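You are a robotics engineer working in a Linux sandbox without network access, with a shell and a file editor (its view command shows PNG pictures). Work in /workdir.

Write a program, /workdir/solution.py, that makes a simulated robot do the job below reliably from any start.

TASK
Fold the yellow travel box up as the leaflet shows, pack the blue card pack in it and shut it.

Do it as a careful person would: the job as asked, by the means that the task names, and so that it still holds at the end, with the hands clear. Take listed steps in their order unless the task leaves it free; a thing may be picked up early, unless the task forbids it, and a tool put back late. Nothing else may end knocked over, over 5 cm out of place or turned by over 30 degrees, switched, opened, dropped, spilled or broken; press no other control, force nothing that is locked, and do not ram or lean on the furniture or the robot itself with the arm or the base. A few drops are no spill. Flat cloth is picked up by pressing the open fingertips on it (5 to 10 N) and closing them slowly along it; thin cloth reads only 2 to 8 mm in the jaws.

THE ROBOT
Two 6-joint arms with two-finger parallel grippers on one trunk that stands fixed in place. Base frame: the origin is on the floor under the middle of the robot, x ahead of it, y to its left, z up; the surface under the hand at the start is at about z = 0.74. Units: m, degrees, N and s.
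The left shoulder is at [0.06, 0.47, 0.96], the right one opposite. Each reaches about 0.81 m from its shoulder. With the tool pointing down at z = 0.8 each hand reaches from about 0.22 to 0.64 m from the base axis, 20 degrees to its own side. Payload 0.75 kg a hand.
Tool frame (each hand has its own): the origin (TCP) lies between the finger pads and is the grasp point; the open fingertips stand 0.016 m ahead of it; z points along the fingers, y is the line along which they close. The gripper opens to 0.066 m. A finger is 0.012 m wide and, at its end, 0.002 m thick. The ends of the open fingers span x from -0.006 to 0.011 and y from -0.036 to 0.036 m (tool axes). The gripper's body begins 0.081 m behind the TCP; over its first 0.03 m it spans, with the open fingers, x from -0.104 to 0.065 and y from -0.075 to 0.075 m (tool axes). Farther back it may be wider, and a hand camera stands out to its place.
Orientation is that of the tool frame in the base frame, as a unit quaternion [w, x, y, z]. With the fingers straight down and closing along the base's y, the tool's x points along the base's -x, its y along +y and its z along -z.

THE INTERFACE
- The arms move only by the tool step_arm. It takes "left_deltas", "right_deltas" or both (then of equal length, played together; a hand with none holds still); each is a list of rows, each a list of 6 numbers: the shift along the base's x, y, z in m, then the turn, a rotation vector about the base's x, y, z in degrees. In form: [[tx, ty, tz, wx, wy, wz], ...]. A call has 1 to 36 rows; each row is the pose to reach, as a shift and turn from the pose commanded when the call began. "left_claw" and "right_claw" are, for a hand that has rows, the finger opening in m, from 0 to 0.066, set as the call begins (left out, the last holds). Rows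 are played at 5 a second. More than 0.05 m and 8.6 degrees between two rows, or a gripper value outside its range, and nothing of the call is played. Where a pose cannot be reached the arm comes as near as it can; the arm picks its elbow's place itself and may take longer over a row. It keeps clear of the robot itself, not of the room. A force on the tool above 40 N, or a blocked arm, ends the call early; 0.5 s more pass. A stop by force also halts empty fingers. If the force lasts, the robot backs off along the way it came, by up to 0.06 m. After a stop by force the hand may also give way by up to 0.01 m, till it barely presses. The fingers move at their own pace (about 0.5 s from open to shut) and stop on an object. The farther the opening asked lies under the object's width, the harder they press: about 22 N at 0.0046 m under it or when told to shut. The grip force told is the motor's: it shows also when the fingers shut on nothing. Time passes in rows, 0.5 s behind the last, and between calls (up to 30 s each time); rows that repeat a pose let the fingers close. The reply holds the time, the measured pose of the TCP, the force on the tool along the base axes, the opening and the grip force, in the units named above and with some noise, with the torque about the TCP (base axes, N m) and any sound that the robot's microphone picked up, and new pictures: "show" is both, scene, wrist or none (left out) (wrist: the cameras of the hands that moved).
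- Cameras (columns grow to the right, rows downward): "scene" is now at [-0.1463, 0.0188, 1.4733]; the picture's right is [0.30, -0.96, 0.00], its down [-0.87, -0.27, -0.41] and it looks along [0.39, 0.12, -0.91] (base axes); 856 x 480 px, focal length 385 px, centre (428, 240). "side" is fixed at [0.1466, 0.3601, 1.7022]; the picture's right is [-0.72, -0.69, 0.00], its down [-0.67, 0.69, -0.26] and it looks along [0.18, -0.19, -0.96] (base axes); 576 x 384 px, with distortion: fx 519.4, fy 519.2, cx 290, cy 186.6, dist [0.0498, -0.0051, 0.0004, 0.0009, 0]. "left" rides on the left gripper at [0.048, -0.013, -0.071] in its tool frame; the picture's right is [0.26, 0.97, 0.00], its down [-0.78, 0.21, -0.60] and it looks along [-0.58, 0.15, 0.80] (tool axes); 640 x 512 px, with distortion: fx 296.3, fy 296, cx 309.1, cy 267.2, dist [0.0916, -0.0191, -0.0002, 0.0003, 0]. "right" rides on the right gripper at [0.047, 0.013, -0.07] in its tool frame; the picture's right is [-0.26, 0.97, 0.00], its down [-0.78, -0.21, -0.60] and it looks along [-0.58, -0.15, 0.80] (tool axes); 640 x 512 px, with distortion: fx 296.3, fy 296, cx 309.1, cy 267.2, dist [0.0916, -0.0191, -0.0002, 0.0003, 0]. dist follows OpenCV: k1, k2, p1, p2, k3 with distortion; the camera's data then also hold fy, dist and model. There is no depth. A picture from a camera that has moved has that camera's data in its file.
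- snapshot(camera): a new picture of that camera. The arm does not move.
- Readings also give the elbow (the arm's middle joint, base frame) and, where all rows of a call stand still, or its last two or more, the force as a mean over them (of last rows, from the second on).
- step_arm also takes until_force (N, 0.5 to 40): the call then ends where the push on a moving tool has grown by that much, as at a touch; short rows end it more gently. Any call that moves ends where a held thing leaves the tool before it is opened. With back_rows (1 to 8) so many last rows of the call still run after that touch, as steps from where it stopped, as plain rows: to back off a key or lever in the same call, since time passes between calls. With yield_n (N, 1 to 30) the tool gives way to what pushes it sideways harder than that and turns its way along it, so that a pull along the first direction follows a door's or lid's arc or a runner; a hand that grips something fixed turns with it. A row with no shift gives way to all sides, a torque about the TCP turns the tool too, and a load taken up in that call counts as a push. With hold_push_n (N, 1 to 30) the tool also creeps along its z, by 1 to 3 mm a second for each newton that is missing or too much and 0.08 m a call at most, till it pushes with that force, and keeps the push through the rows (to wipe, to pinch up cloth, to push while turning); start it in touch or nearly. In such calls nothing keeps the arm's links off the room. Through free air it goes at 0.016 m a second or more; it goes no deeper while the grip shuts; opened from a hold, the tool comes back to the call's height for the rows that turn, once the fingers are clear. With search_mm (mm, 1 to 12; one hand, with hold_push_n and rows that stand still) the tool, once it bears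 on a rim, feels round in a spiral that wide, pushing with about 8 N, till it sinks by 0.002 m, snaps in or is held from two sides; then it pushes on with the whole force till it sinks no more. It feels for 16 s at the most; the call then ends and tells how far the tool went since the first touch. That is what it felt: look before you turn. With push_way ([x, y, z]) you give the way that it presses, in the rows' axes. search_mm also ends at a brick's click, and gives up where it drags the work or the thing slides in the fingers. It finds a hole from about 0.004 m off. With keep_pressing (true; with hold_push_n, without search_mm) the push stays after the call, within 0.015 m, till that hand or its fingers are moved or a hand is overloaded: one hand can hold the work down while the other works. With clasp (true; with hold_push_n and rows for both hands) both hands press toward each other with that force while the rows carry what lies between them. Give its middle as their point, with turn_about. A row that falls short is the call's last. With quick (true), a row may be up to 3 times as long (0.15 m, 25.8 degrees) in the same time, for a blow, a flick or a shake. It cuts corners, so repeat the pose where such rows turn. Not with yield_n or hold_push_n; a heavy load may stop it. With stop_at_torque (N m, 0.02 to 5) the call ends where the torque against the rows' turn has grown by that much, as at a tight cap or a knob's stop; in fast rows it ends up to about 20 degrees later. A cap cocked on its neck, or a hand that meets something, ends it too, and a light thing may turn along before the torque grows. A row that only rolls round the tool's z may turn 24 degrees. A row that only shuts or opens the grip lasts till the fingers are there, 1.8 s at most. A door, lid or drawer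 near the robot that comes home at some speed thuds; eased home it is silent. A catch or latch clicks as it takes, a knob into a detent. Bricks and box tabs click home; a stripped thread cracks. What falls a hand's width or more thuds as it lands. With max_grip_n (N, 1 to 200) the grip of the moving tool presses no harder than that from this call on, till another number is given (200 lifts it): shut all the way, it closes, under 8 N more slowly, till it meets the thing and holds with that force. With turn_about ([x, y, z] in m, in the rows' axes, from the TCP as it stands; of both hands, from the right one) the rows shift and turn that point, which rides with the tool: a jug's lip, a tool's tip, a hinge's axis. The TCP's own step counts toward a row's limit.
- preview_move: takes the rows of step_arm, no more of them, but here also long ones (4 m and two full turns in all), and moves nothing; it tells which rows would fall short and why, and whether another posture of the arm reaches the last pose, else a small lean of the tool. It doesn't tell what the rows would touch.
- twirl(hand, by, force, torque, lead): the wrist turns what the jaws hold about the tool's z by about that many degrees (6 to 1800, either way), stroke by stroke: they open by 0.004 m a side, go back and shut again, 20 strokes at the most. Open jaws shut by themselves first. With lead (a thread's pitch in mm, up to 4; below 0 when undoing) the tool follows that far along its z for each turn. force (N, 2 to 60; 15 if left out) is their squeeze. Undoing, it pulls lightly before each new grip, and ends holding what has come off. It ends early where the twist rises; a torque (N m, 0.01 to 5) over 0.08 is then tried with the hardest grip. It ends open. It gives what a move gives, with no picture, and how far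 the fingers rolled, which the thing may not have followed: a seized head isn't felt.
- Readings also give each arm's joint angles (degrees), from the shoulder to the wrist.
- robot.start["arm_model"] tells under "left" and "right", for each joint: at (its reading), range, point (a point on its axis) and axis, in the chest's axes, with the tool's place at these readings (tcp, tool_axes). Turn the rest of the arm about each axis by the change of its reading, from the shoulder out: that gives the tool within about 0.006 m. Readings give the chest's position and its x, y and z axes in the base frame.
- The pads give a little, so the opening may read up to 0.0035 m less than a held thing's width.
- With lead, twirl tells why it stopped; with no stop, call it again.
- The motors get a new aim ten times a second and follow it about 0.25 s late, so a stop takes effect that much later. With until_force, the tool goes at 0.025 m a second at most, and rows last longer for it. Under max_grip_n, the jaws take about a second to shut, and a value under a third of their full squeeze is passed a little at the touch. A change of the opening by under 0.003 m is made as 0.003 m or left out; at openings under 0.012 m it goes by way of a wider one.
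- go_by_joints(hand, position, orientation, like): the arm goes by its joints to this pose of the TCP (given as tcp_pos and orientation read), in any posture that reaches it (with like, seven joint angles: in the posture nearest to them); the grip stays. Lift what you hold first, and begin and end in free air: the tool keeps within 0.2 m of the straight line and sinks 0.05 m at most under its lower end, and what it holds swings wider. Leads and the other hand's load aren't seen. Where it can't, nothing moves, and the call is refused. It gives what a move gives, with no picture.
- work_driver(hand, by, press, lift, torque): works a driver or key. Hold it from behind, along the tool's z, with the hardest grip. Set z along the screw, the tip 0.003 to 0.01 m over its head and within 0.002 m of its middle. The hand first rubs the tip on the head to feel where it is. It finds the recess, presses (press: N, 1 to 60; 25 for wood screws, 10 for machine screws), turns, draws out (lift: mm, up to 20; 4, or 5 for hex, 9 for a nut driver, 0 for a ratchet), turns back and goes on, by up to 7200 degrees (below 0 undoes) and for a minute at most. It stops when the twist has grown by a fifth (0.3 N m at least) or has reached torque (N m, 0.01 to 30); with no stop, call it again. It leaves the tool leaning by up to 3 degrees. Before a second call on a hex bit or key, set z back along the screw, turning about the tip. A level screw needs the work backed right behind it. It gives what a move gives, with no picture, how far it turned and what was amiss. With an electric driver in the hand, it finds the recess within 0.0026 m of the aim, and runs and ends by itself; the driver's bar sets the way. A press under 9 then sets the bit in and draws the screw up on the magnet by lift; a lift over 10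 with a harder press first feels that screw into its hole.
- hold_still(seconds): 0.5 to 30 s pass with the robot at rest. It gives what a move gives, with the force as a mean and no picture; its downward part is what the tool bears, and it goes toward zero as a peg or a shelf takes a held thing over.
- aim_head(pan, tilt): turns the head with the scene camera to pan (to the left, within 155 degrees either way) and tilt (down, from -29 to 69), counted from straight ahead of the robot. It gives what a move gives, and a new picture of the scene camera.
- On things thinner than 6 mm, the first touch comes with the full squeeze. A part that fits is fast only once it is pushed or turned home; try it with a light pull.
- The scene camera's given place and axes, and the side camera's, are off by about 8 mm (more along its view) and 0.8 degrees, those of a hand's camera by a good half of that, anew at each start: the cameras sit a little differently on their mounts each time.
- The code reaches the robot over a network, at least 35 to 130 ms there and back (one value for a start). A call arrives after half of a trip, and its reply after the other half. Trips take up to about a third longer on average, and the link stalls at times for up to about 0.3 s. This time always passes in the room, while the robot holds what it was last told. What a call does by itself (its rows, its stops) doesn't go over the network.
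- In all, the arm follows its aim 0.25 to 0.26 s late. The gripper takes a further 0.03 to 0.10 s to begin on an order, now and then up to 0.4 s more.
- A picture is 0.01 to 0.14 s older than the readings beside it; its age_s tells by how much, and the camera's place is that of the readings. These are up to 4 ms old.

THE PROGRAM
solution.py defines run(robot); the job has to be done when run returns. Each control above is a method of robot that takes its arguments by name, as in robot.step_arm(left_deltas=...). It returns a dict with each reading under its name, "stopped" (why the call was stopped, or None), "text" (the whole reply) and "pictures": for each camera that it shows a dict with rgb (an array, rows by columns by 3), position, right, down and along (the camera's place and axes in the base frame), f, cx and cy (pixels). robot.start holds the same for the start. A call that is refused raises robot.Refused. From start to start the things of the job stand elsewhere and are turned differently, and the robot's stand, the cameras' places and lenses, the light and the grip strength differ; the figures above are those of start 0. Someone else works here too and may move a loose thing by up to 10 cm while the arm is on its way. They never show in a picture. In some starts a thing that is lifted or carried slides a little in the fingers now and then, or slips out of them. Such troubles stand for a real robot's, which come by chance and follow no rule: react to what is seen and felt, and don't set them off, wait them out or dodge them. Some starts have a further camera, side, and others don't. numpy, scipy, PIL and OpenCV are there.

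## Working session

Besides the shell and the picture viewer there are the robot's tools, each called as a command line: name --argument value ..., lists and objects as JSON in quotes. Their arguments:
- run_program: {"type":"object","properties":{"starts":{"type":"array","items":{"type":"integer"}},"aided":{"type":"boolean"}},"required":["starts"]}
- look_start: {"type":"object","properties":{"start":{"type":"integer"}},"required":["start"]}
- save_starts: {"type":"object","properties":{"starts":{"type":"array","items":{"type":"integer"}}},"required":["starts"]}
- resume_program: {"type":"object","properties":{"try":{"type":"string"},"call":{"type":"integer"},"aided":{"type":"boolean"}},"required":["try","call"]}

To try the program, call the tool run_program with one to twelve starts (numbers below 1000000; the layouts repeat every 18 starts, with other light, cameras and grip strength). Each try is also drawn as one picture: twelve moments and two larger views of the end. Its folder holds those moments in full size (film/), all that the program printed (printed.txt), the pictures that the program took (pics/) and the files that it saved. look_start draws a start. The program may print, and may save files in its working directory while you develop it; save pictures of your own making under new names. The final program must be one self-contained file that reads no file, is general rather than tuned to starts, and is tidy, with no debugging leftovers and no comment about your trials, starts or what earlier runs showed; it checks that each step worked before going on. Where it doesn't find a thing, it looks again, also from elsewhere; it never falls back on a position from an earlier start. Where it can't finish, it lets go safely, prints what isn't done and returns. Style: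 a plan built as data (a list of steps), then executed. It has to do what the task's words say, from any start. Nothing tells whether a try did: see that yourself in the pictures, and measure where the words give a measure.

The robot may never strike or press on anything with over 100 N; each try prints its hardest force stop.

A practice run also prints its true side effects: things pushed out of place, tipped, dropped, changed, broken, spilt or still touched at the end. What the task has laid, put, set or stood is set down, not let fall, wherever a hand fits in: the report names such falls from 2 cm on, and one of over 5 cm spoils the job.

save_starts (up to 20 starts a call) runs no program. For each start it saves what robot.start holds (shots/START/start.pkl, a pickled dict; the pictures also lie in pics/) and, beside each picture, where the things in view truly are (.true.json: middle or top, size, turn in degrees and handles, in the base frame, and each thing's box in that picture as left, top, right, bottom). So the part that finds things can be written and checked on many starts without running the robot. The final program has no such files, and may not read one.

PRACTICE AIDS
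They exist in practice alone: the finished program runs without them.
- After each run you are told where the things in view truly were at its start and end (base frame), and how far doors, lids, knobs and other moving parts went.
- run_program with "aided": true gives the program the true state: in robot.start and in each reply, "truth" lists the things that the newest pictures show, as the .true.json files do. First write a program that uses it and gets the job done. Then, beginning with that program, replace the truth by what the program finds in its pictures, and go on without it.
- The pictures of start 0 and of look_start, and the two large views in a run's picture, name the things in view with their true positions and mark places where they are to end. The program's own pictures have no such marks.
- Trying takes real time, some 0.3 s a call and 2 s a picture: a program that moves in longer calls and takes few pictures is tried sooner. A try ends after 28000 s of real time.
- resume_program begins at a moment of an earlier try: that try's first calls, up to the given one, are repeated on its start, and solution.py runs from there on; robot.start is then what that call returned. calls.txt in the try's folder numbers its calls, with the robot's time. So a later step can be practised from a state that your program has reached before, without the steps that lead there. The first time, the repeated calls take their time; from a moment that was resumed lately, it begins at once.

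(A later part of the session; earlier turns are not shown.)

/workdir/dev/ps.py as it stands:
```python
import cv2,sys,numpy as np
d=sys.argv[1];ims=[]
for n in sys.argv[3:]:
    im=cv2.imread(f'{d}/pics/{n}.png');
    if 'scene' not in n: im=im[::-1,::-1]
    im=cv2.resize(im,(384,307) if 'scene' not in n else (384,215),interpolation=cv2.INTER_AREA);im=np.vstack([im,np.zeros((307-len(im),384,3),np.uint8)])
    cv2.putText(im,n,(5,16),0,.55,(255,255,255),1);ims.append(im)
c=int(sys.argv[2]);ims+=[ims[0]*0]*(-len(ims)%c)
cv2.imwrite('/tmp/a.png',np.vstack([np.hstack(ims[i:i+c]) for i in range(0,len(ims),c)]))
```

run_program --starts '[516,517,518,519,520,521]'

```text
start 516: the program ran to its end; ended at 1298 s after 444 calls; force stops 0; side effects: none; picture: runs/128_start516/film.png
truly, at the start (base frame, m): yellow travel box middle [0.367, 0.253, 0.741], turned -84.0 degrees; blue card pack middle [0.419, -0.06, 0.752], turned -89.0 degrees; yellow travel box inside top [0.371, 0.254, 0.742], turned -84.0 degrees; yellow travel box left inner wall middle [0.351, 0.418, 0.741], turned to 0.0 degrees (shut 90.0, open 0.0); yellow travel box left wall top middle [0.354, 0.393, 0.741], turned to 0.0 degrees (shut 90.0, open 0.0); yellow travel box left outer wall middle [0.356, 0.367, 0.741], turned to -0.0 degrees (shut 90.0, open 0.0); yellow travel box left front ear middle [0.279, 0.358, 0.741], turned to -0.0 degrees (shut 90.0, open 0.0); yellow travel box left back ear middle [0.434, 0.373, 0.741], turned to 0.0 degrees (shut 90.0, open 0.0); yellow travel box front wall middle [0.289, 0.246, 0.741], turned to 0.0 degrees (shut 90.0, open 0.0); yellow travel box left lid wing middle [0.518, 0.368, 0.741], turned to 0.0 degrees (shut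 90.0, open 0.0); yellow travel box back wall middle [0.447, 0.261, 0.741], turned to -0.0 degrees (shut 90.0, open 0.0); yellow travel box lid middle [0.524, 0.268, 0.741], turned to -0.0 degrees (shut 90.0, open 0.0); yellow travel box right outer wall middle [0.378, 0.139, 0.741], turned to 0.0 degrees (shut 90.0, open 0.0); yellow travel box right front ear middle [0.3, 0.134, 0.741], turned to -0.0 degrees (shut 90.0, open 0.0); yellow travel box right back ear middle [0.456, 0.149, 0.741], turned to 0.0 degrees (shut 90.0, open 0.0); yellow travel box tuck flap middle [0.599, 0.275, 0.741], turned to -0.0 degrees (shut 90.0, open 0.0)
truly, at the end (base frame, m): yellow travel box middle [0.355, 0.034, 0.741], turned -88.0 degrees; blue card pack middle [0.35, 0.031, 0.754], turned -87.0 degrees; yellow travel box inside top [0.359, 0.034, 0.742], turned -88.0 degrees; yellow travel box left wall top middle [0.352, 0.123, 0.788], turned to 88.8 degrees (shut 90.0, open 0.0); yellow travel box left front ear middle [0.32, 0.121, 0.763], turned to 89.5 degrees (shut 90.0, open 0.0); yellow travel box left outer wall middle [0.352, 0.125, 0.765], turned to 89.4 degrees (shut 90.0, open 0.0); yellow travel box left inner wall middle [0.352, 0.12, 0.765], turned to 90.3 degrees (shut 90.0, open 0.0); yellow travel box left lid wing middle [0.35, 0.116, 0.769], turned to 91.7 degrees (shut 90.0, open 0.0); yellow travel box left back ear middle [0.383, 0.124, 0.762], turned to 89.5 degrees (shut 90.0, open 0.0); yellow travel box right wall top middle [0.359, -0.055, 0.788], turned to 87.4 degrees (shut 90.0, open 0.0); yellow travel box right front ear middle [0.327, -0.056, 0.763], turned to 89.5 degrees (shut 90.0, open 0.0); yellow travel box right outer wall middle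 [0.359, -0.057, 0.765], turned to 89.4 degrees (shut 90.0, open 0.0); yellow travel box right inner wall middle [0.359, -0.052, 0.765], turned to 91.7 degrees (shut 90.0, open 0.0); yellow travel box right lid wing middle [0.357, -0.048, 0.769], turned to 89.7 degrees (shut 90.0, open 0.0); yellow travel box lid middle [0.355, 0.034, 0.786], turned to 91.0 degrees (shut 90.0, open 0.0); yellow travel box right back ear middle [0.39, -0.053, 0.762], turned to 89.5 degrees (shut 90.0, open 0.0)
truly, parts that move: yellow travel box left inner wall turns from 90 (shut) to 0 (open) degrees: 0 at the start, 0 to 98.4 on the way, 90.3 at the end; yellow travel box left wall top turns from 90 (shut) to 0 (open) degrees: 0 at the start, -0.5 to 101 on the way, 88.8 at the end; yellow travel box left outer wall turns from 90 (shut) to 0 (open) degrees: -0 at the start, -0.1 to 90.6 on the way, 89.4 at the end; yellow travel box left front ear turns from 90 (shut) to 0 (open) degrees: -0 at the start, -27.8 to 156.5 on the way, 89.5 at the end; yellow travel box left back ear turns from 90 (shut) to 0 (open) degrees: 0 at the start, -24.9 to 156.7 on the way, 89.5 at the end; yellow travel box front wall turns from 90 (shut) to 0 (open) degrees: 0 at the start, 0 to 148.7 on the way, 89.3 at the end; yellow travel box left lid wing turns from 90 (shut) to 0 (open) degrees: 0 at the start, 0 to 153.4 on the way, 91.7 at the end; yellow travel box back wall turns from 90 (shut) to 0 (open) degrees: -0 at the start, -0 to 96.5 on the way, 91.2 at the end
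Trying to fold the left back ear in: the left hand has no room to work.

start 517: the program ran to its end; ended at 1303 s after 438 calls; force stops 0; side effects: none; picture: runs/128_start517/film.png
truly, at the start (base frame, m): yellow travel box middle [0.368, 0.112, 0.741], turned -109.0 degrees; blue card pack middle [0.396, -0.156, 0.752], turned -81.0 degrees; yellow travel box inside top [0.371, 0.111, 0.742], turned -109.0 degrees; yellow travel box right inner wall middle [0.313, -0.044, 0.741], turned to 0.0 degrees (shut 90.0, open 0.0); yellow travel box right wall top middle [0.321, -0.02, 0.741], turned to 0.0 degrees (shut 90.0, open 0.0); yellow travel box left front ear middle [0.331, 0.244, 0.741], turned to -0.0 degrees (shut 90.0, open 0.0); yellow travel box right back ear middle [0.404, -0.02, 0.741], turned to 0.0 degrees (shut 90.0, open 0.0); yellow travel box right outer wall middle [0.33, 0.004, 0.741], turned to 0.0 degrees (shut 90.0, open 0.0); yellow travel box left outer wall middle [0.405, 0.22, 0.741], turned to -0.0 degrees (shut 90.0, open 0.0); yellow travel box left wall top middle [0.414, 0.245, 0.741], turned to 0.0 degrees (shut 90.0, open 0.0); yellow travel box left inner wall middle [0.422, 0.269, 0.741], turned to 0.0 degrees (shut 90.0, open 0.0); yellow travel box front wall middle [0.293, 0.138, 0.741], turned to 0.0 degrees (shut 90.0, open 0.0); yellow travel box right front ear middle [0.257, 0.032, 0.741], turned to -0.0 degrees (shut 90.0, open 0.0); yellow travel box right lid wing middle [0.486, -0.035, 0.741], turned to 0.0 degrees (shut 90.0, open 0.0); yellow travel box left back ear middle [0.478, 0.193, 0.741], turned to 0.0 degrees (shut 90.0, open 0.0); yellow travel box back wall middle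 [0.443, 0.086, 0.741], turned to -0.0 degrees (shut 90.0, open 0.0)
truly, at the end (base frame, m): yellow travel box middle [0.356, 0.02, 0.741], turned -87.0 degrees; blue card pack middle [0.349, 0.017, 0.754], turned -87.0 degrees; yellow travel box inside top [0.36, 0.02, 0.742], turned -87.0 degrees; yellow travel box left wall top middle [0.352, 0.109, 0.788], turned to 87.6 degrees (shut 90.0, open 0.0); yellow travel box left front ear middle [0.32, 0.107, 0.763], turned to 89.5 degrees (shut 90.0, open 0.0); yellow travel box left outer wall middle [0.352, 0.111, 0.765], turned to 89.4 degrees (shut 90.0, open 0.0); yellow travel box left inner wall middle [0.352, 0.106, 0.765], turned to 91.5 degrees (shut 90.0, open 0.0); yellow travel box left lid wing middle [0.35, 0.103, 0.769], turned to 89.0 degrees (shut 90.0, open 0.0); yellow travel box left back ear middle [0.383, 0.11, 0.762], turned to 89.5 degrees (shut 90.0, open 0.0); yellow travel box right wall top middle [0.36, -0.069, 0.788], turned to 87.5 degrees (shut 90.0, open 0.0); yellow travel box right front ear middle [0.328, -0.07, 0.763], turned to 89.5 degrees (shut 90.0, open 0.0); yellow travel box right outer wall middle [0.36, -0.071, 0.765], turned to 89.4 degrees (shut 90.0, open 0.0); yellow travel box right inner wall middle [0.36, -0.066, 0.765], turned to 91.6 degrees (shut 90.0, open 0.0); yellow travel box right lid wing middle [0.358, -0.063, 0.769], turned to 88.7 degrees (shut 90.0, open 0.0); yellow travel box right back ear middle [0.392, -0.067, 0.762], turned to 89.5 degrees (shut 90.0, open 0.0); yellow travel box lid middle [0.356, 0.02, 0.786], turned to 90.9 degrees (shut 90.0, open 0.0)
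truly, parts that move: yellow travel box right inner wall turns from 90 (shut) to 0 (open) degrees: 0 at the start, 0 to 106.9 on the way, 91.6 at the end; yellow travel box right wall top turns from 90 (shut) to 0 (open) degrees: 0 at the start, -0.3 to 103.4 on the way, 87.5 at the end; yellow travel box left front ear turns from 90 (shut) to 0 (open) degrees: -0 at the start, -23.2 to 159 on the way, 89.5 at the end; yellow travel box right back ear turns from 90 (shut) to 0 (open) degrees: 0 at the start, -24.1 to 153.8 on the way, 89.5 at the end; yellow travel box right outer wall turns from 90 (shut) to 0 (open) degrees: 0 at the start, -0.1 to 90.6 on the way, 89.4 at the end; yellow travel box left outer wall turns from 90 (shut) to 0 (open) degrees: -0 at the start, -0 to 90.5 on the way, 89.4 at the end; yellow travel box left wall top turns from 90 (shut) to 0 (open) degrees: 0 at the start, -0.3 to 101.3 on the way, 87.6 at the end; yellow travel box left inner wall turns from 90 (shut) to 0 (open) degrees: 0 at the start, 0 to 103.4 on the way, 91.5 at the end

start 518: the program ran to its end; ended at 1274 s after 421 calls; force stops 0; side effects: none; picture: runs/128_start518/film.png
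truly, at the start (base frame, m): yellow travel box middle [0.298, 0.186, 0.741], turned -51.0 degrees; blue card pack middle [0.374, -0.107, 0.752], turned -60.0 degrees; yellow travel box inside top [0.301, 0.189, 0.742], turned -51.0 degrees; yellow travel box right front ear middle [0.308, 0.05, 0.741], turned to -0.0 degrees (shut 90.0, open 0.0); yellow travel box right inner wall middle [0.402, 0.057, 0.741], turned to 0.0 degrees (shut 90.0, open 0.0); yellow travel box right wall top middle [0.386, 0.077, 0.741], turned to 0.0 degrees (shut 90.0, open 0.0); yellow travel box right outer wall middle [0.37, 0.097, 0.741], turned to 0.0 degrees (shut 90.0, open 0.0); yellow travel box left lid wing middle [0.361, 0.365, 0.741], turned to 0.0 degrees (shut 90.0, open 0.0); yellow travel box lid middle [0.421, 0.285, 0.741], turned to -0.0 degrees (shut 90.0, open 0.0); yellow travel box left back ear middle [0.288, 0.323, 0.741], turned to 0.0 degrees (shut 90.0, open 0.0); yellow travel box tuck flap middle [0.48, 0.332, 0.741], turned to -0.0 degrees (shut 90.0, open 0.0); yellow travel box right back ear middle [0.429, 0.148, 0.741], turned to 0.0 degrees (shut 90.0, open 0.0); yellow travel box front wall middle [0.236, 0.137, 0.741], turned to 0.0 degrees (shut 90.0, open 0.0); yellow travel box back wall middle [0.36, 0.236, 0.741], turned to -0.0 degrees (shut 90.0, open 0.0); yellow travel box left outer wall middle [0.226, 0.276, 0.741], turned to -0.0 degrees (shut 90.0, open 0.0); yellow travel box left wall top middle [0.21, 0.296, 0.741], turned to 0.0 degrees (shut 90.0, open 0.0)
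truly, at the end (base frame, m): yellow travel box middle [0.358, 0.024, 0.741], turned -90.0 degrees; blue card pack middle [0.356, 0.026, 0.754], turned -90.0 degrees; yellow travel box inside top [0.362, 0.024, 0.742], turned -90.0 degrees; yellow travel box left wall top middle [0.358, 0.113, 0.788], turned to 87.8 degrees (shut 90.0, open 0.0); yellow travel box left front ear middle [0.326, 0.113, 0.763], turned to 89.5 degrees (shut 90.0, open 0.0); yellow travel box left outer wall middle [0.358, 0.115, 0.765], turned to 89.4 degrees (shut 90.0, open 0.0); yellow travel box left lid wing middle [0.356, 0.107, 0.769], turned to 88.7 degrees (shut 90.0, open 0.0); yellow travel box left inner wall middle [0.358, 0.11, 0.765], turned to 91.3 degrees (shut 90.0, open 0.0); yellow travel box left back ear middle [0.389, 0.113, 0.763], turned to 89.5 degrees (shut 90.0, open 0.0); yellow travel box right wall top middle [0.359, -0.064, 0.788], turned to 87.5 degrees (shut 90.0, open 0.0); yellow travel box right front ear middle [0.327, -0.064, 0.763], turned to 89.5 degrees (shut 90.0, open 0.0); yellow travel box right outer wall middle [0.359, -0.067, 0.765], turned to 89.4 degrees (shut 90.0, open 0.0); yellow travel box right inner wall middle [0.359, -0.062, 0.765], turned to 91.6 degrees (shut 90.0, open 0.0); yellow travel box right lid wing middle [0.357, -0.058, 0.769], turned to 91.0 degrees (shut 90.0, open 0.0); yellow travel box right back ear middle [0.39, -0.064, 0.763], turned to 89.5 degrees (shut 90.0, open 0.0); yellow travel box lid middle [0.359, 0.024, 0.786], turned to 91.3 degrees (shut 90.0, open 0.0)
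truly, parts that move: yellow travel box right front ear turns from 90 (shut) to 0 (open) degrees: -0 at the start, -24 to 151.5 on the way, 89.5 at the end; yellow travel box right inner wall turns from 90 (shut) to 0 (open) degrees: 0 at the start, 0 to 107.6 on the way, 91.6 at the end; yellow travel box right wall top turns from 90 (shut) to 0 (open) degrees: 0 at the start, -0.1 to 102.4 on the way, 87.5 at the end; yellow travel box right outer wall turns from 90 (shut) to 0 (open) degrees: 0 at the start, -0.2 to 90.6 on the way, 89.4 at the end; yellow travel box left lid wing turns from 90 (shut) to 0 (open) degrees: 0 at the start, 0 to 151.9 on the way, 88.7 at the end; yellow travel box lid turns from 90 (shut) to 0 (open) degrees: -0 at the start, -43.3 to 91.3 on the way, 91.3 at the end; yellow travel box left back ear turns from 90 (shut) to 0 (open) degrees: 0 at the start, -23.8 to 150 on the way, 89.5 at the end; yellow travel box tuck flap turns from 90 (shut) to 0 (open) degrees: -0 at the start, -0.3 to 111.5 on the way, 88.2 at the end

start 519: the program ran to its end; ended at 1414 s after 462 calls; force stops 0; side effects: none; picture: runs/128_start519/film.png
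truly, at the start (base frame, m): yellow travel box middle [0.299, 0.077, 0.741], turned -70.0 degrees; blue card pack middle [0.332, -0.166, 0.752], turned -111.0 degrees; yellow travel box inside top [0.303, 0.078, 0.742], turned -70.0 degrees; yellow travel box left back ear middle [0.335, 0.209, 0.741], turned to 0.0 degrees (shut 90.0, open 0.0); yellow travel box back wall middle [0.374, 0.104, 0.741], turned to -0.0 degrees (shut 90.0, open 0.0); yellow travel box left outer wall middle [0.261, 0.185, 0.741], turned to -0.0 degrees (shut 90.0, open 0.0); yellow travel box left wall top middle [0.252, 0.209, 0.741], turned to 0.0 degrees (shut 90.0, open 0.0); yellow travel box left inner wall middle [0.243, 0.233, 0.741], turned to 0.0 degrees (shut 90.0, open 0.0); yellow travel box left lid wing middle [0.417, 0.225, 0.741], turned to 0.0 degrees (shut 90.0, open 0.0); yellow travel box lid middle [0.448, 0.13, 0.741], turned to -0.0 degrees (shut 90.0, open 0.0); yellow travel box left front ear middle [0.188, 0.157, 0.741], turned to -0.0 degrees (shut 90.0, open 0.0); yellow travel box front wall middle [0.225, 0.05, 0.741], turned to 0.0 degrees (shut 90.0, open 0.0); yellow travel box right inner wall middle [0.355, -0.079, 0.741], turned to 0.0 degrees (shut 90.0, open 0.0); yellow travel box right wall top middle [0.347, -0.055, 0.741], turned to 0.0 degrees (shut 90.0, open 0.0); yellow travel box right front ear middle [0.264, -0.055, 0.741], turned to -0.0 degrees (shut 90.0, open 0.0); yellow travel box right back ear middle [0.411, -0.003, 0.741], turned to 0.0 degrees (shut 90.0, open 0.0)
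truly, at the end (base frame, m): yellow travel box middle [0.354, 0.031, 0.741], turned -88.0 degrees; blue card pack middle [0.349, 0.029, 0.754], turned -88.0 degrees; yellow travel box inside top [0.358, 0.031, 0.742], turned -88.0 degrees; yellow travel box left wall top middle [0.352, 0.12, 0.788], turned to 87.8 degrees (shut 90.0, open 0.0); yellow travel box left front ear middle [0.32, 0.119, 0.763], turned to 89.5 degrees (shut 90.0, open 0.0); yellow travel box left outer wall middle [0.352, 0.122, 0.765], turned to 89.4 degrees (shut 90.0, open 0.0); yellow travel box left inner wall middle [0.352, 0.117, 0.765], turned to 91.3 degrees (shut 90.0, open 0.0); yellow travel box left lid wing middle [0.35, 0.114, 0.769], turned to 89.8 degrees (shut 90.0, open 0.0); yellow travel box left back ear middle [0.383, 0.121, 0.763], turned to 89.5 degrees (shut 90.0, open 0.0); yellow travel box right wall top middle [0.357, -0.057, 0.788], turned to 87.5 degrees (shut 90.0, open 0.0); yellow travel box right front ear middle [0.325, -0.058, 0.763], turned to 89.5 degrees (shut 90.0, open 0.0); yellow travel box right outer wall middle [0.357, -0.06, 0.765], turned to 89.4 degrees (shut 90.0, open 0.0); yellow travel box right inner wall middle [0.357, -0.055, 0.765], turned to 91.6 degrees (shut 90.0, open 0.0); yellow travel box right lid wing middle [0.355, -0.051, 0.769], turned to 89.8 degrees (shut 90.0, open 0.0); yellow travel box right back ear middle [0.388, -0.056, 0.763], turned to 89.5 degrees (shut 90.0, open 0.0); yellow travel box lid middle [0.355, 0.031, 0.786], turned to 91.1 degrees (shut 90.0, open 0.0)
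truly, parts that move: yellow travel box left back ear turns from 90 (shut) to 0 (open) degrees: 0 at the start, -24.2 to 152.3 on the way, 89.5 at the end; yellow travel box back wall turns from 90 (shut) to 0 (open) degrees: -0 at the start, -0.1 to 119.6 on the way, 91 at the end; yellow travel box left outer wall turns from 90 (shut) to 0 (open) degrees: -0 at the start, -0 to 90.5 on the way, 89.4 at the end; yellow travel box left wall top turns from 90 (shut) to 0 (open) degrees: 0 at the start, -0.2 to 102.1 on the way, 87.8 at the end; yellow travel box left inner wall turns from 90 (shut) to 0 (open) degrees: 0 at the start, 0 to 104.1 on the way, 91.3 at the end; yellow travel box left lid wing turns from 90 (shut) to 0 (open) degrees: 0 at the start, 0 to 150.5 on the way, 89.8 at the end; yellow travel box lid turns from 90 (shut) to 0 (open) degrees: -0 at the start, -44.2 to 91.1 on the way, 91.1 at the end; yellow travel box left front ear turns from 90 (shut) to 0 (open) degrees: -0 at the start, -27.7 to 154.9 on the way, 89.5 at the end
Trying to slide the pack out of the way: the fingers have missed the pack.

start 520: the program ran to its end; ended at 1246 s after 436 calls; force stops 0; side effects: none; picture: runs/128_start520/film.png
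truly, at the start (base frame, m): yellow travel box middle [0.331, 0.125, 0.741], turned -85.0 degrees; blue card pack middle [0.399, -0.17, 0.752], turned -113.0 degrees; yellow travel box inside top [0.335, 0.125, 0.742], turned -85.0 degrees; yellow travel box left back ear middle [0.398, 0.244, 0.741], turned to 0.0 degrees (shut 90.0, open 0.0); yellow travel box left wall top middle [0.318, 0.265, 0.741], turned to 0.0 degrees (shut 90.0, open 0.0); yellow travel box left outer wall middle [0.321, 0.239, 0.741], turned to -0.0 degrees (shut 90.0, open 0.0); yellow travel box left inner wall middle [0.316, 0.29, 0.741], turned to 0.0 degrees (shut 90.0, open 0.0); yellow travel box left lid wing middle [0.482, 0.238, 0.741], turned to 0.0 degrees (shut 90.0, open 0.0); yellow travel box back wall middle [0.41, 0.132, 0.741], turned to -0.0 degrees (shut 90.0, open 0.0); yellow travel box left front ear middle [0.243, 0.23, 0.741], turned to -0.0 degrees (shut 90.0, open 0.0); yellow travel box lid middle [0.488, 0.139, 0.741], turned to -0.0 degrees (shut 90.0, open 0.0); yellow travel box front wall middle [0.252, 0.118, 0.741], turned to 0.0 degrees (shut 90.0, open 0.0); yellow travel box tuck flap middle [0.563, 0.145, 0.741], turned to -0.0 degrees (shut 90.0, open 0.0); yellow travel box right back ear middle [0.418, 0.02, 0.741], turned to 0.0 degrees (shut 90.0, open 0.0); yellow travel box right inner wall middle [0.345, -0.04, 0.741], turned to 0.0 degrees (shut 90.0, open 0.0); yellow travel box right front ear middle [0.263, 0.006, 0.741], turned to -0.0 degrees (shut 90.0, open 0.0)
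truly, at the end (base frame, m): yellow travel box middle [0.355, 0.03, 0.741], turned -88.0 degrees; blue card pack middle [0.351, 0.03, 0.754], turned -88.0 degrees; yellow travel box inside top [0.359, 0.03, 0.742], turned -88.0 degrees; yellow travel box left wall top middle [0.352, 0.119, 0.788], turned to 87.8 degrees (shut 90.0, open 0.0); yellow travel box left front ear middle [0.32, 0.118, 0.763], turned to 89.5 degrees (shut 90.0, open 0.0); yellow travel box left outer wall middle [0.352, 0.121, 0.765], turned to 89.4 degrees (shut 90.0, open 0.0); yellow travel box left inner wall middle [0.352, 0.116, 0.765], turned to 91.3 degrees (shut 90.0, open 0.0); yellow travel box left lid wing middle [0.351, 0.113, 0.769], turned to 89.7 degrees (shut 90.0, open 0.0); yellow travel box left back ear middle [0.383, 0.12, 0.762], turned to 89.5 degrees (shut 90.0, open 0.0); yellow travel box right wall top middle [0.358, -0.058, 0.788], turned to 87.7 degrees (shut 90.0, open 0.0); yellow travel box right front ear middle [0.326, -0.059, 0.763], turned to 89.5 degrees (shut 90.0, open 0.0); yellow travel box right outer wall middle [0.359, -0.061, 0.765], turned to 89.4 degrees (shut 90.0, open 0.0); yellow travel box right inner wall middle [0.358, -0.056, 0.765], turned to 91.4 degrees (shut 90.0, open 0.0); yellow travel box right lid wing middle [0.356, -0.052, 0.769], turned to 91.3 degrees (shut 90.0, open 0.0); yellow travel box right back ear middle [0.39, -0.057, 0.762], turned to 89.5 degrees (shut 90.0, open 0.0); yellow travel box lid middle [0.355, 0.03, 0.786], turned to 90.9 degrees (shut 90.0, open 0.0)
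truly, parts that move: yellow travel box left back ear turns from 90 (shut) to 0 (open) degrees: 0 at the start, -24 to 151.9 on the way, 89.5 at the end; yellow travel box left wall top turns from 90 (shut) to 0 (open) degrees: 0 at the start, -0.2 to 101.8 on the way, 87.8 at the end; yellow travel box left outer wall turns from 90 (shut) to 0 (open) degrees: -0 at the start, -0.1 to 90.6 on the way, 89.4 at the end; yellow travel box left inner wall turns from 90 (shut) to 0 (open) degrees: 0 at the start, 0 to 106 on the way, 91.3 at the end; yellow travel box left lid wing turns from 90 (shut) to 0 (open) degrees: 0 at the start, 0 to 150.4 on the way, 89.7 at the end; yellow travel box back wall turns from 90 (shut) to 0 (open) degrees: -0 at the start, -0 to 96.5 on the way, 91.3 at the end; yellow travel box left front ear turns from 90 (shut) to 0 (open) degrees: -0 at the start, -26.9 to 155.6 on the way, 89.5 at the end; yellow travel box lid turns from 90 (shut) to 0 (open) degrees: -0 at the start, -44 to 90.9 on the way, 90.9 at the end
Trying to put the pack in the box: the pack has slid in the fingers.

start 521: the program ran to its end; ended at 1215 s after 425 calls; force stops 0; side effects: none; picture: runs/128_start521/film.png
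truly, at the start (base frame, m): yellow travel box middle [0.309, 0.116, 0.741], turned -114.0 degrees; blue card pack middle [0.376, -0.179, 0.752], turned -62.0 degrees; yellow travel box inside top [0.313, 0.115, 0.742], turned -114.0 degrees; yellow travel box left inner wall middle [0.376, 0.268, 0.741], turned to 0.0 degrees (shut 90.0, open 0.0); yellow travel box left wall top middle [0.365, 0.245, 0.741], turned to 0.0 degrees (shut 90.0, open 0.0); yellow travel box left back ear middle [0.426, 0.188, 0.741], turned to 0.0 degrees (shut 90.0, open 0.0); yellow travel box left outer wall middle [0.355, 0.221, 0.741], turned to -0.0 degrees (shut 90.0, open 0.0); yellow travel box left lid wing middle [0.496, 0.143, 0.741], turned to 0.0 degrees (shut 90.0, open 0.0); yellow travel box left front ear middle [0.283, 0.251, 0.741], turned to -0.0 degrees (shut 90.0, open 0.0); yellow travel box right back ear middle [0.336, -0.018, 0.741], turned to 0.0 degrees (shut 90.0, open 0.0); yellow travel box right lid wing middle [0.416, -0.039, 0.741], turned to 0.0 degrees (shut 90.0, open 0.0); yellow travel box right inner wall middle [0.243, -0.036, 0.741], turned to 0.0 degrees (shut 90.0, open 0.0); yellow travel box right wall top middle [0.253, -0.012, 0.741], turned to 0.0 degrees (shut 90.0, open 0.0); yellow travel box right outer wall middle [0.263, 0.011, 0.741], turned to 0.0 degrees (shut 90.0, open 0.0); yellow travel box back wall middle [0.382, 0.084, 0.741], turned to -0.0 degrees (shut 90.0, open 0.0); yellow travel box lid middle [0.454, 0.053, 0.741], turned to -0.0 degrees (shut 90.0, open 0.0)
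truly, at the end (base frame, m): yellow travel box middle [0.358, 0.016, 0.741], turned -85.0 degrees; blue card pack middle [0.351, 0.014, 0.754], turned -85.0 degrees; yellow travel box inside top [0.362, 0.017, 0.742], turned -85.0 degrees; yellow travel box left wall top middle [0.351, 0.105, 0.788], turned to 87.7 degrees (shut 90.0, open 0.0); yellow travel box left outer wall middle [0.35, 0.107, 0.765], turned to 89.4 degrees (shut 90.0, open 0.0); yellow travel box left front ear middle [0.319, 0.102, 0.763], turned to 89.5 degrees (shut 90.0, open 0.0); yellow travel box left inner wall middle [0.351, 0.102, 0.765], turned to 91.4 degrees (shut 90.0, open 0.0); yellow travel box left lid wing middle [0.349, 0.099, 0.769], turned to 88.7 degrees (shut 90.0, open 0.0); yellow travel box left back ear middle [0.382, 0.107, 0.763], turned to 89.5 degrees (shut 90.0, open 0.0); yellow travel box right wall top middle [0.366, -0.072, 0.788], turned to 87.8 degrees (shut 90.0, open 0.0); yellow travel box right front ear middle [0.334, -0.075, 0.763], turned to 89.5 degrees (shut 90.0, open 0.0); yellow travel box right outer wall middle [0.366, -0.074, 0.765], turned to 89.4 degrees (shut 90.0, open 0.0); yellow travel box right inner wall middle [0.365, -0.069, 0.765], turned to 91.3 degrees (shut 90.0, open 0.0); yellow travel box right lid wing middle [0.363, -0.066, 0.769], turned to 91.0 degrees (shut 90.0, open 0.0); yellow travel box right back ear middle [0.397, -0.069, 0.763], turned to 89.5 degrees (shut 90.0, open 0.0); yellow travel box lid middle [0.358, 0.016, 0.786], turned to 91.0 degrees (shut 90.0, open 0.0)
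truly, parts that move: yellow travel box left inner wall turns from 90 (shut) to 0 (open) degrees: 0 at the start, 0 to 106.5 on the way, 91.4 at the end; yellow travel box left wall top turns from 90 (shut) to 0 (open) degrees: 0 at the start, -0.3 to 101.1 on the way, 87.7 at the end; yellow travel box left back ear turns from 90 (shut) to 0 (open) degrees: 0 at the start, -25.4 to 150.1 on the way, 89.5 at the end; yellow travel box left outer wall turns from 90 (shut) to 0 (open) degrees: -0 at the start, -0 to 90.5 on the way, 89.4 at the end; yellow travel box left lid wing turns from 90 (shut) to 0 (open) degrees: 0 at the start, 0 to 154.3 on the way, 88.7 at the end; yellow travel box left front ear turns from 90 (shut) to 0 (open) degrees: -0 at the start, -26.3 to 155.5 on the way, 89.5 at the end; yellow travel box right back ear turns from 90 (shut) to 0 (open) degrees: 0 at the start, -25.4 to 153.5 on the way, 89.5 at the end; yellow travel box right lid wing turns from 90 (shut) to 0 (open) degrees: 0 at the start, 0 to 152.5 on the way, 91 at the end
```

```bash
cd /workdir; python3 - <<'E'
import glob,cv2,numpy as np
ims=[]
for d in sorted(glob.glob('runs/12[678]_start5*')):
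    f=sorted(glob.glob(d+'/film/11_*.png'))[0]
    im=cv2.imread(f);h,w=im.shape[:2]
    hsv=cv2.cvtColor(im,cv2.COLOR_BGR2HSV)
    cx,cy=int(w*.5),int(h*.5)
    c=cv2.resize(im[cy-50:cy+45,cx-65:cx+65],None,fx=2,fy=2,interpolation=cv2.INTER_CUBIC)
    cv2.putText(c,d[-3:],(4,16),0,.6,(255,255,255),2);ims.append(c)
print(h,w)
cv2.imwrite('/tmp/e.png',np.vstack([np.hstack(ims[i:i+6]) for i in range(0,18,6)]))
E
ls runs/128_start519/pics | head -40 | tr '\n' ' '; echo; sed -n 8,30p runs/128_start519/calls.txt | tr '\n' ';'
```

```text
400 640
000_left.json 000_left.png 000_right.json 000_right.png 000_scene.json 000_scene.png 000_side.json 000_side.png 003_scene.json 003_scene.png 004_left.json 004_left.png 007_right.json 007_right.png 010_scene.json 010_scene.png 011_scene.json 011_scene.png 012_right.json 012_right.png 025_scene.json 025_scene.png 026_scene.json 026_scene.png 028_right.json 028_right.png 036_right.json 036_right.png 040_left.json 040_left.png 043_right.json 043_right.png 048_left.json 048_left.png 048_right.json 048_right.png 051_left.json 051_left.png 052_left.json 052_left.png 
8 18.4 s snapshot;9 18.6 s snapshot;10 21.2 s step_arm;11 23.0 s step_arm;12 24.0 s step_arm;13 25.2 s step_arm;14 26.0 s step_arm;15 26.8 s step_arm;16 27.6 s step_arm;17 28.4 s step_arm;18 30.0 s step_arm;19 31.8 s step_arm;20 34.0 s step_arm;21 34.1 s snapshot;22 34.4 s snapshot;23 36.8 s step_arm;24 38.4 s step_arm;25 40.4 s step_arm;26 41.5 s step_arm;27 42.8 s step_arm;28 47.2 s step_arm;29 48.8 s step_arm;30 50.2 s step_arm;
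```

View /tmp/e.png

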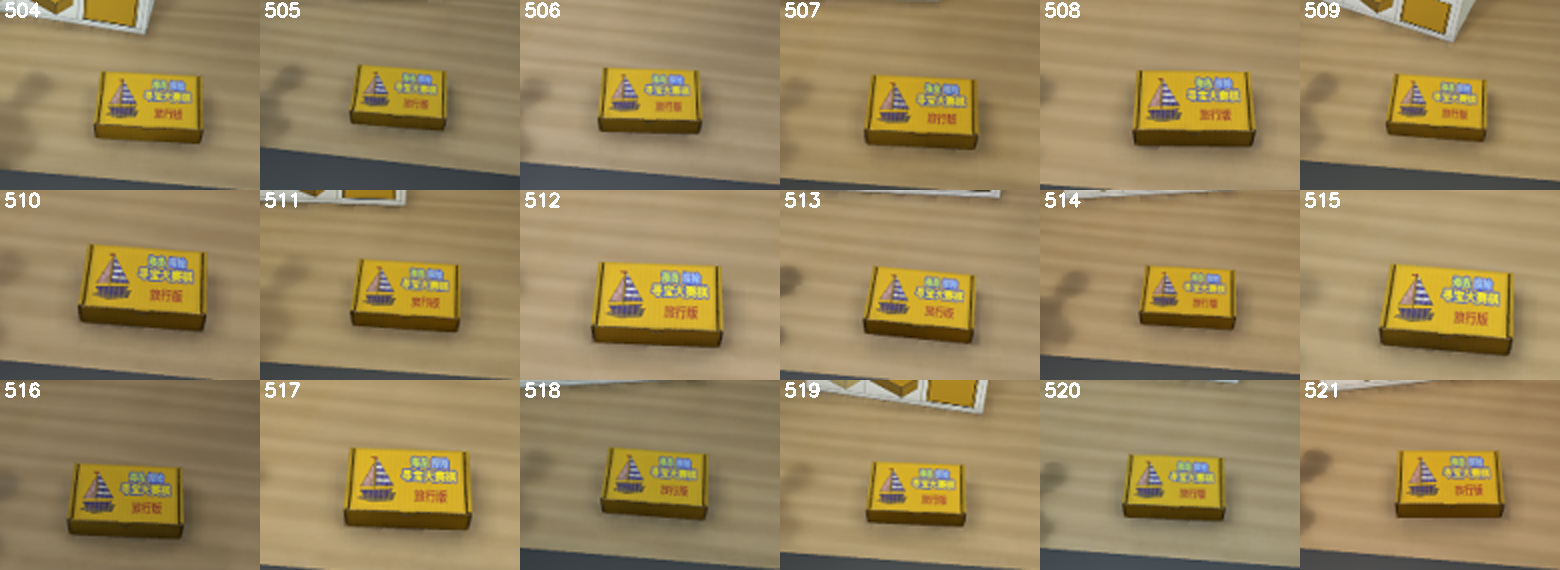

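```bash
cd /workdir; python3 dev/ps.py runs/128_start519 3 011_scene 012_right 025_scene 026_scene 028_right 036_right; python3 -c "
import cv2;im=cv2.imread('/tmp/a.png');print(im.shape)"
```

```text
(614, 1152, 3)
```

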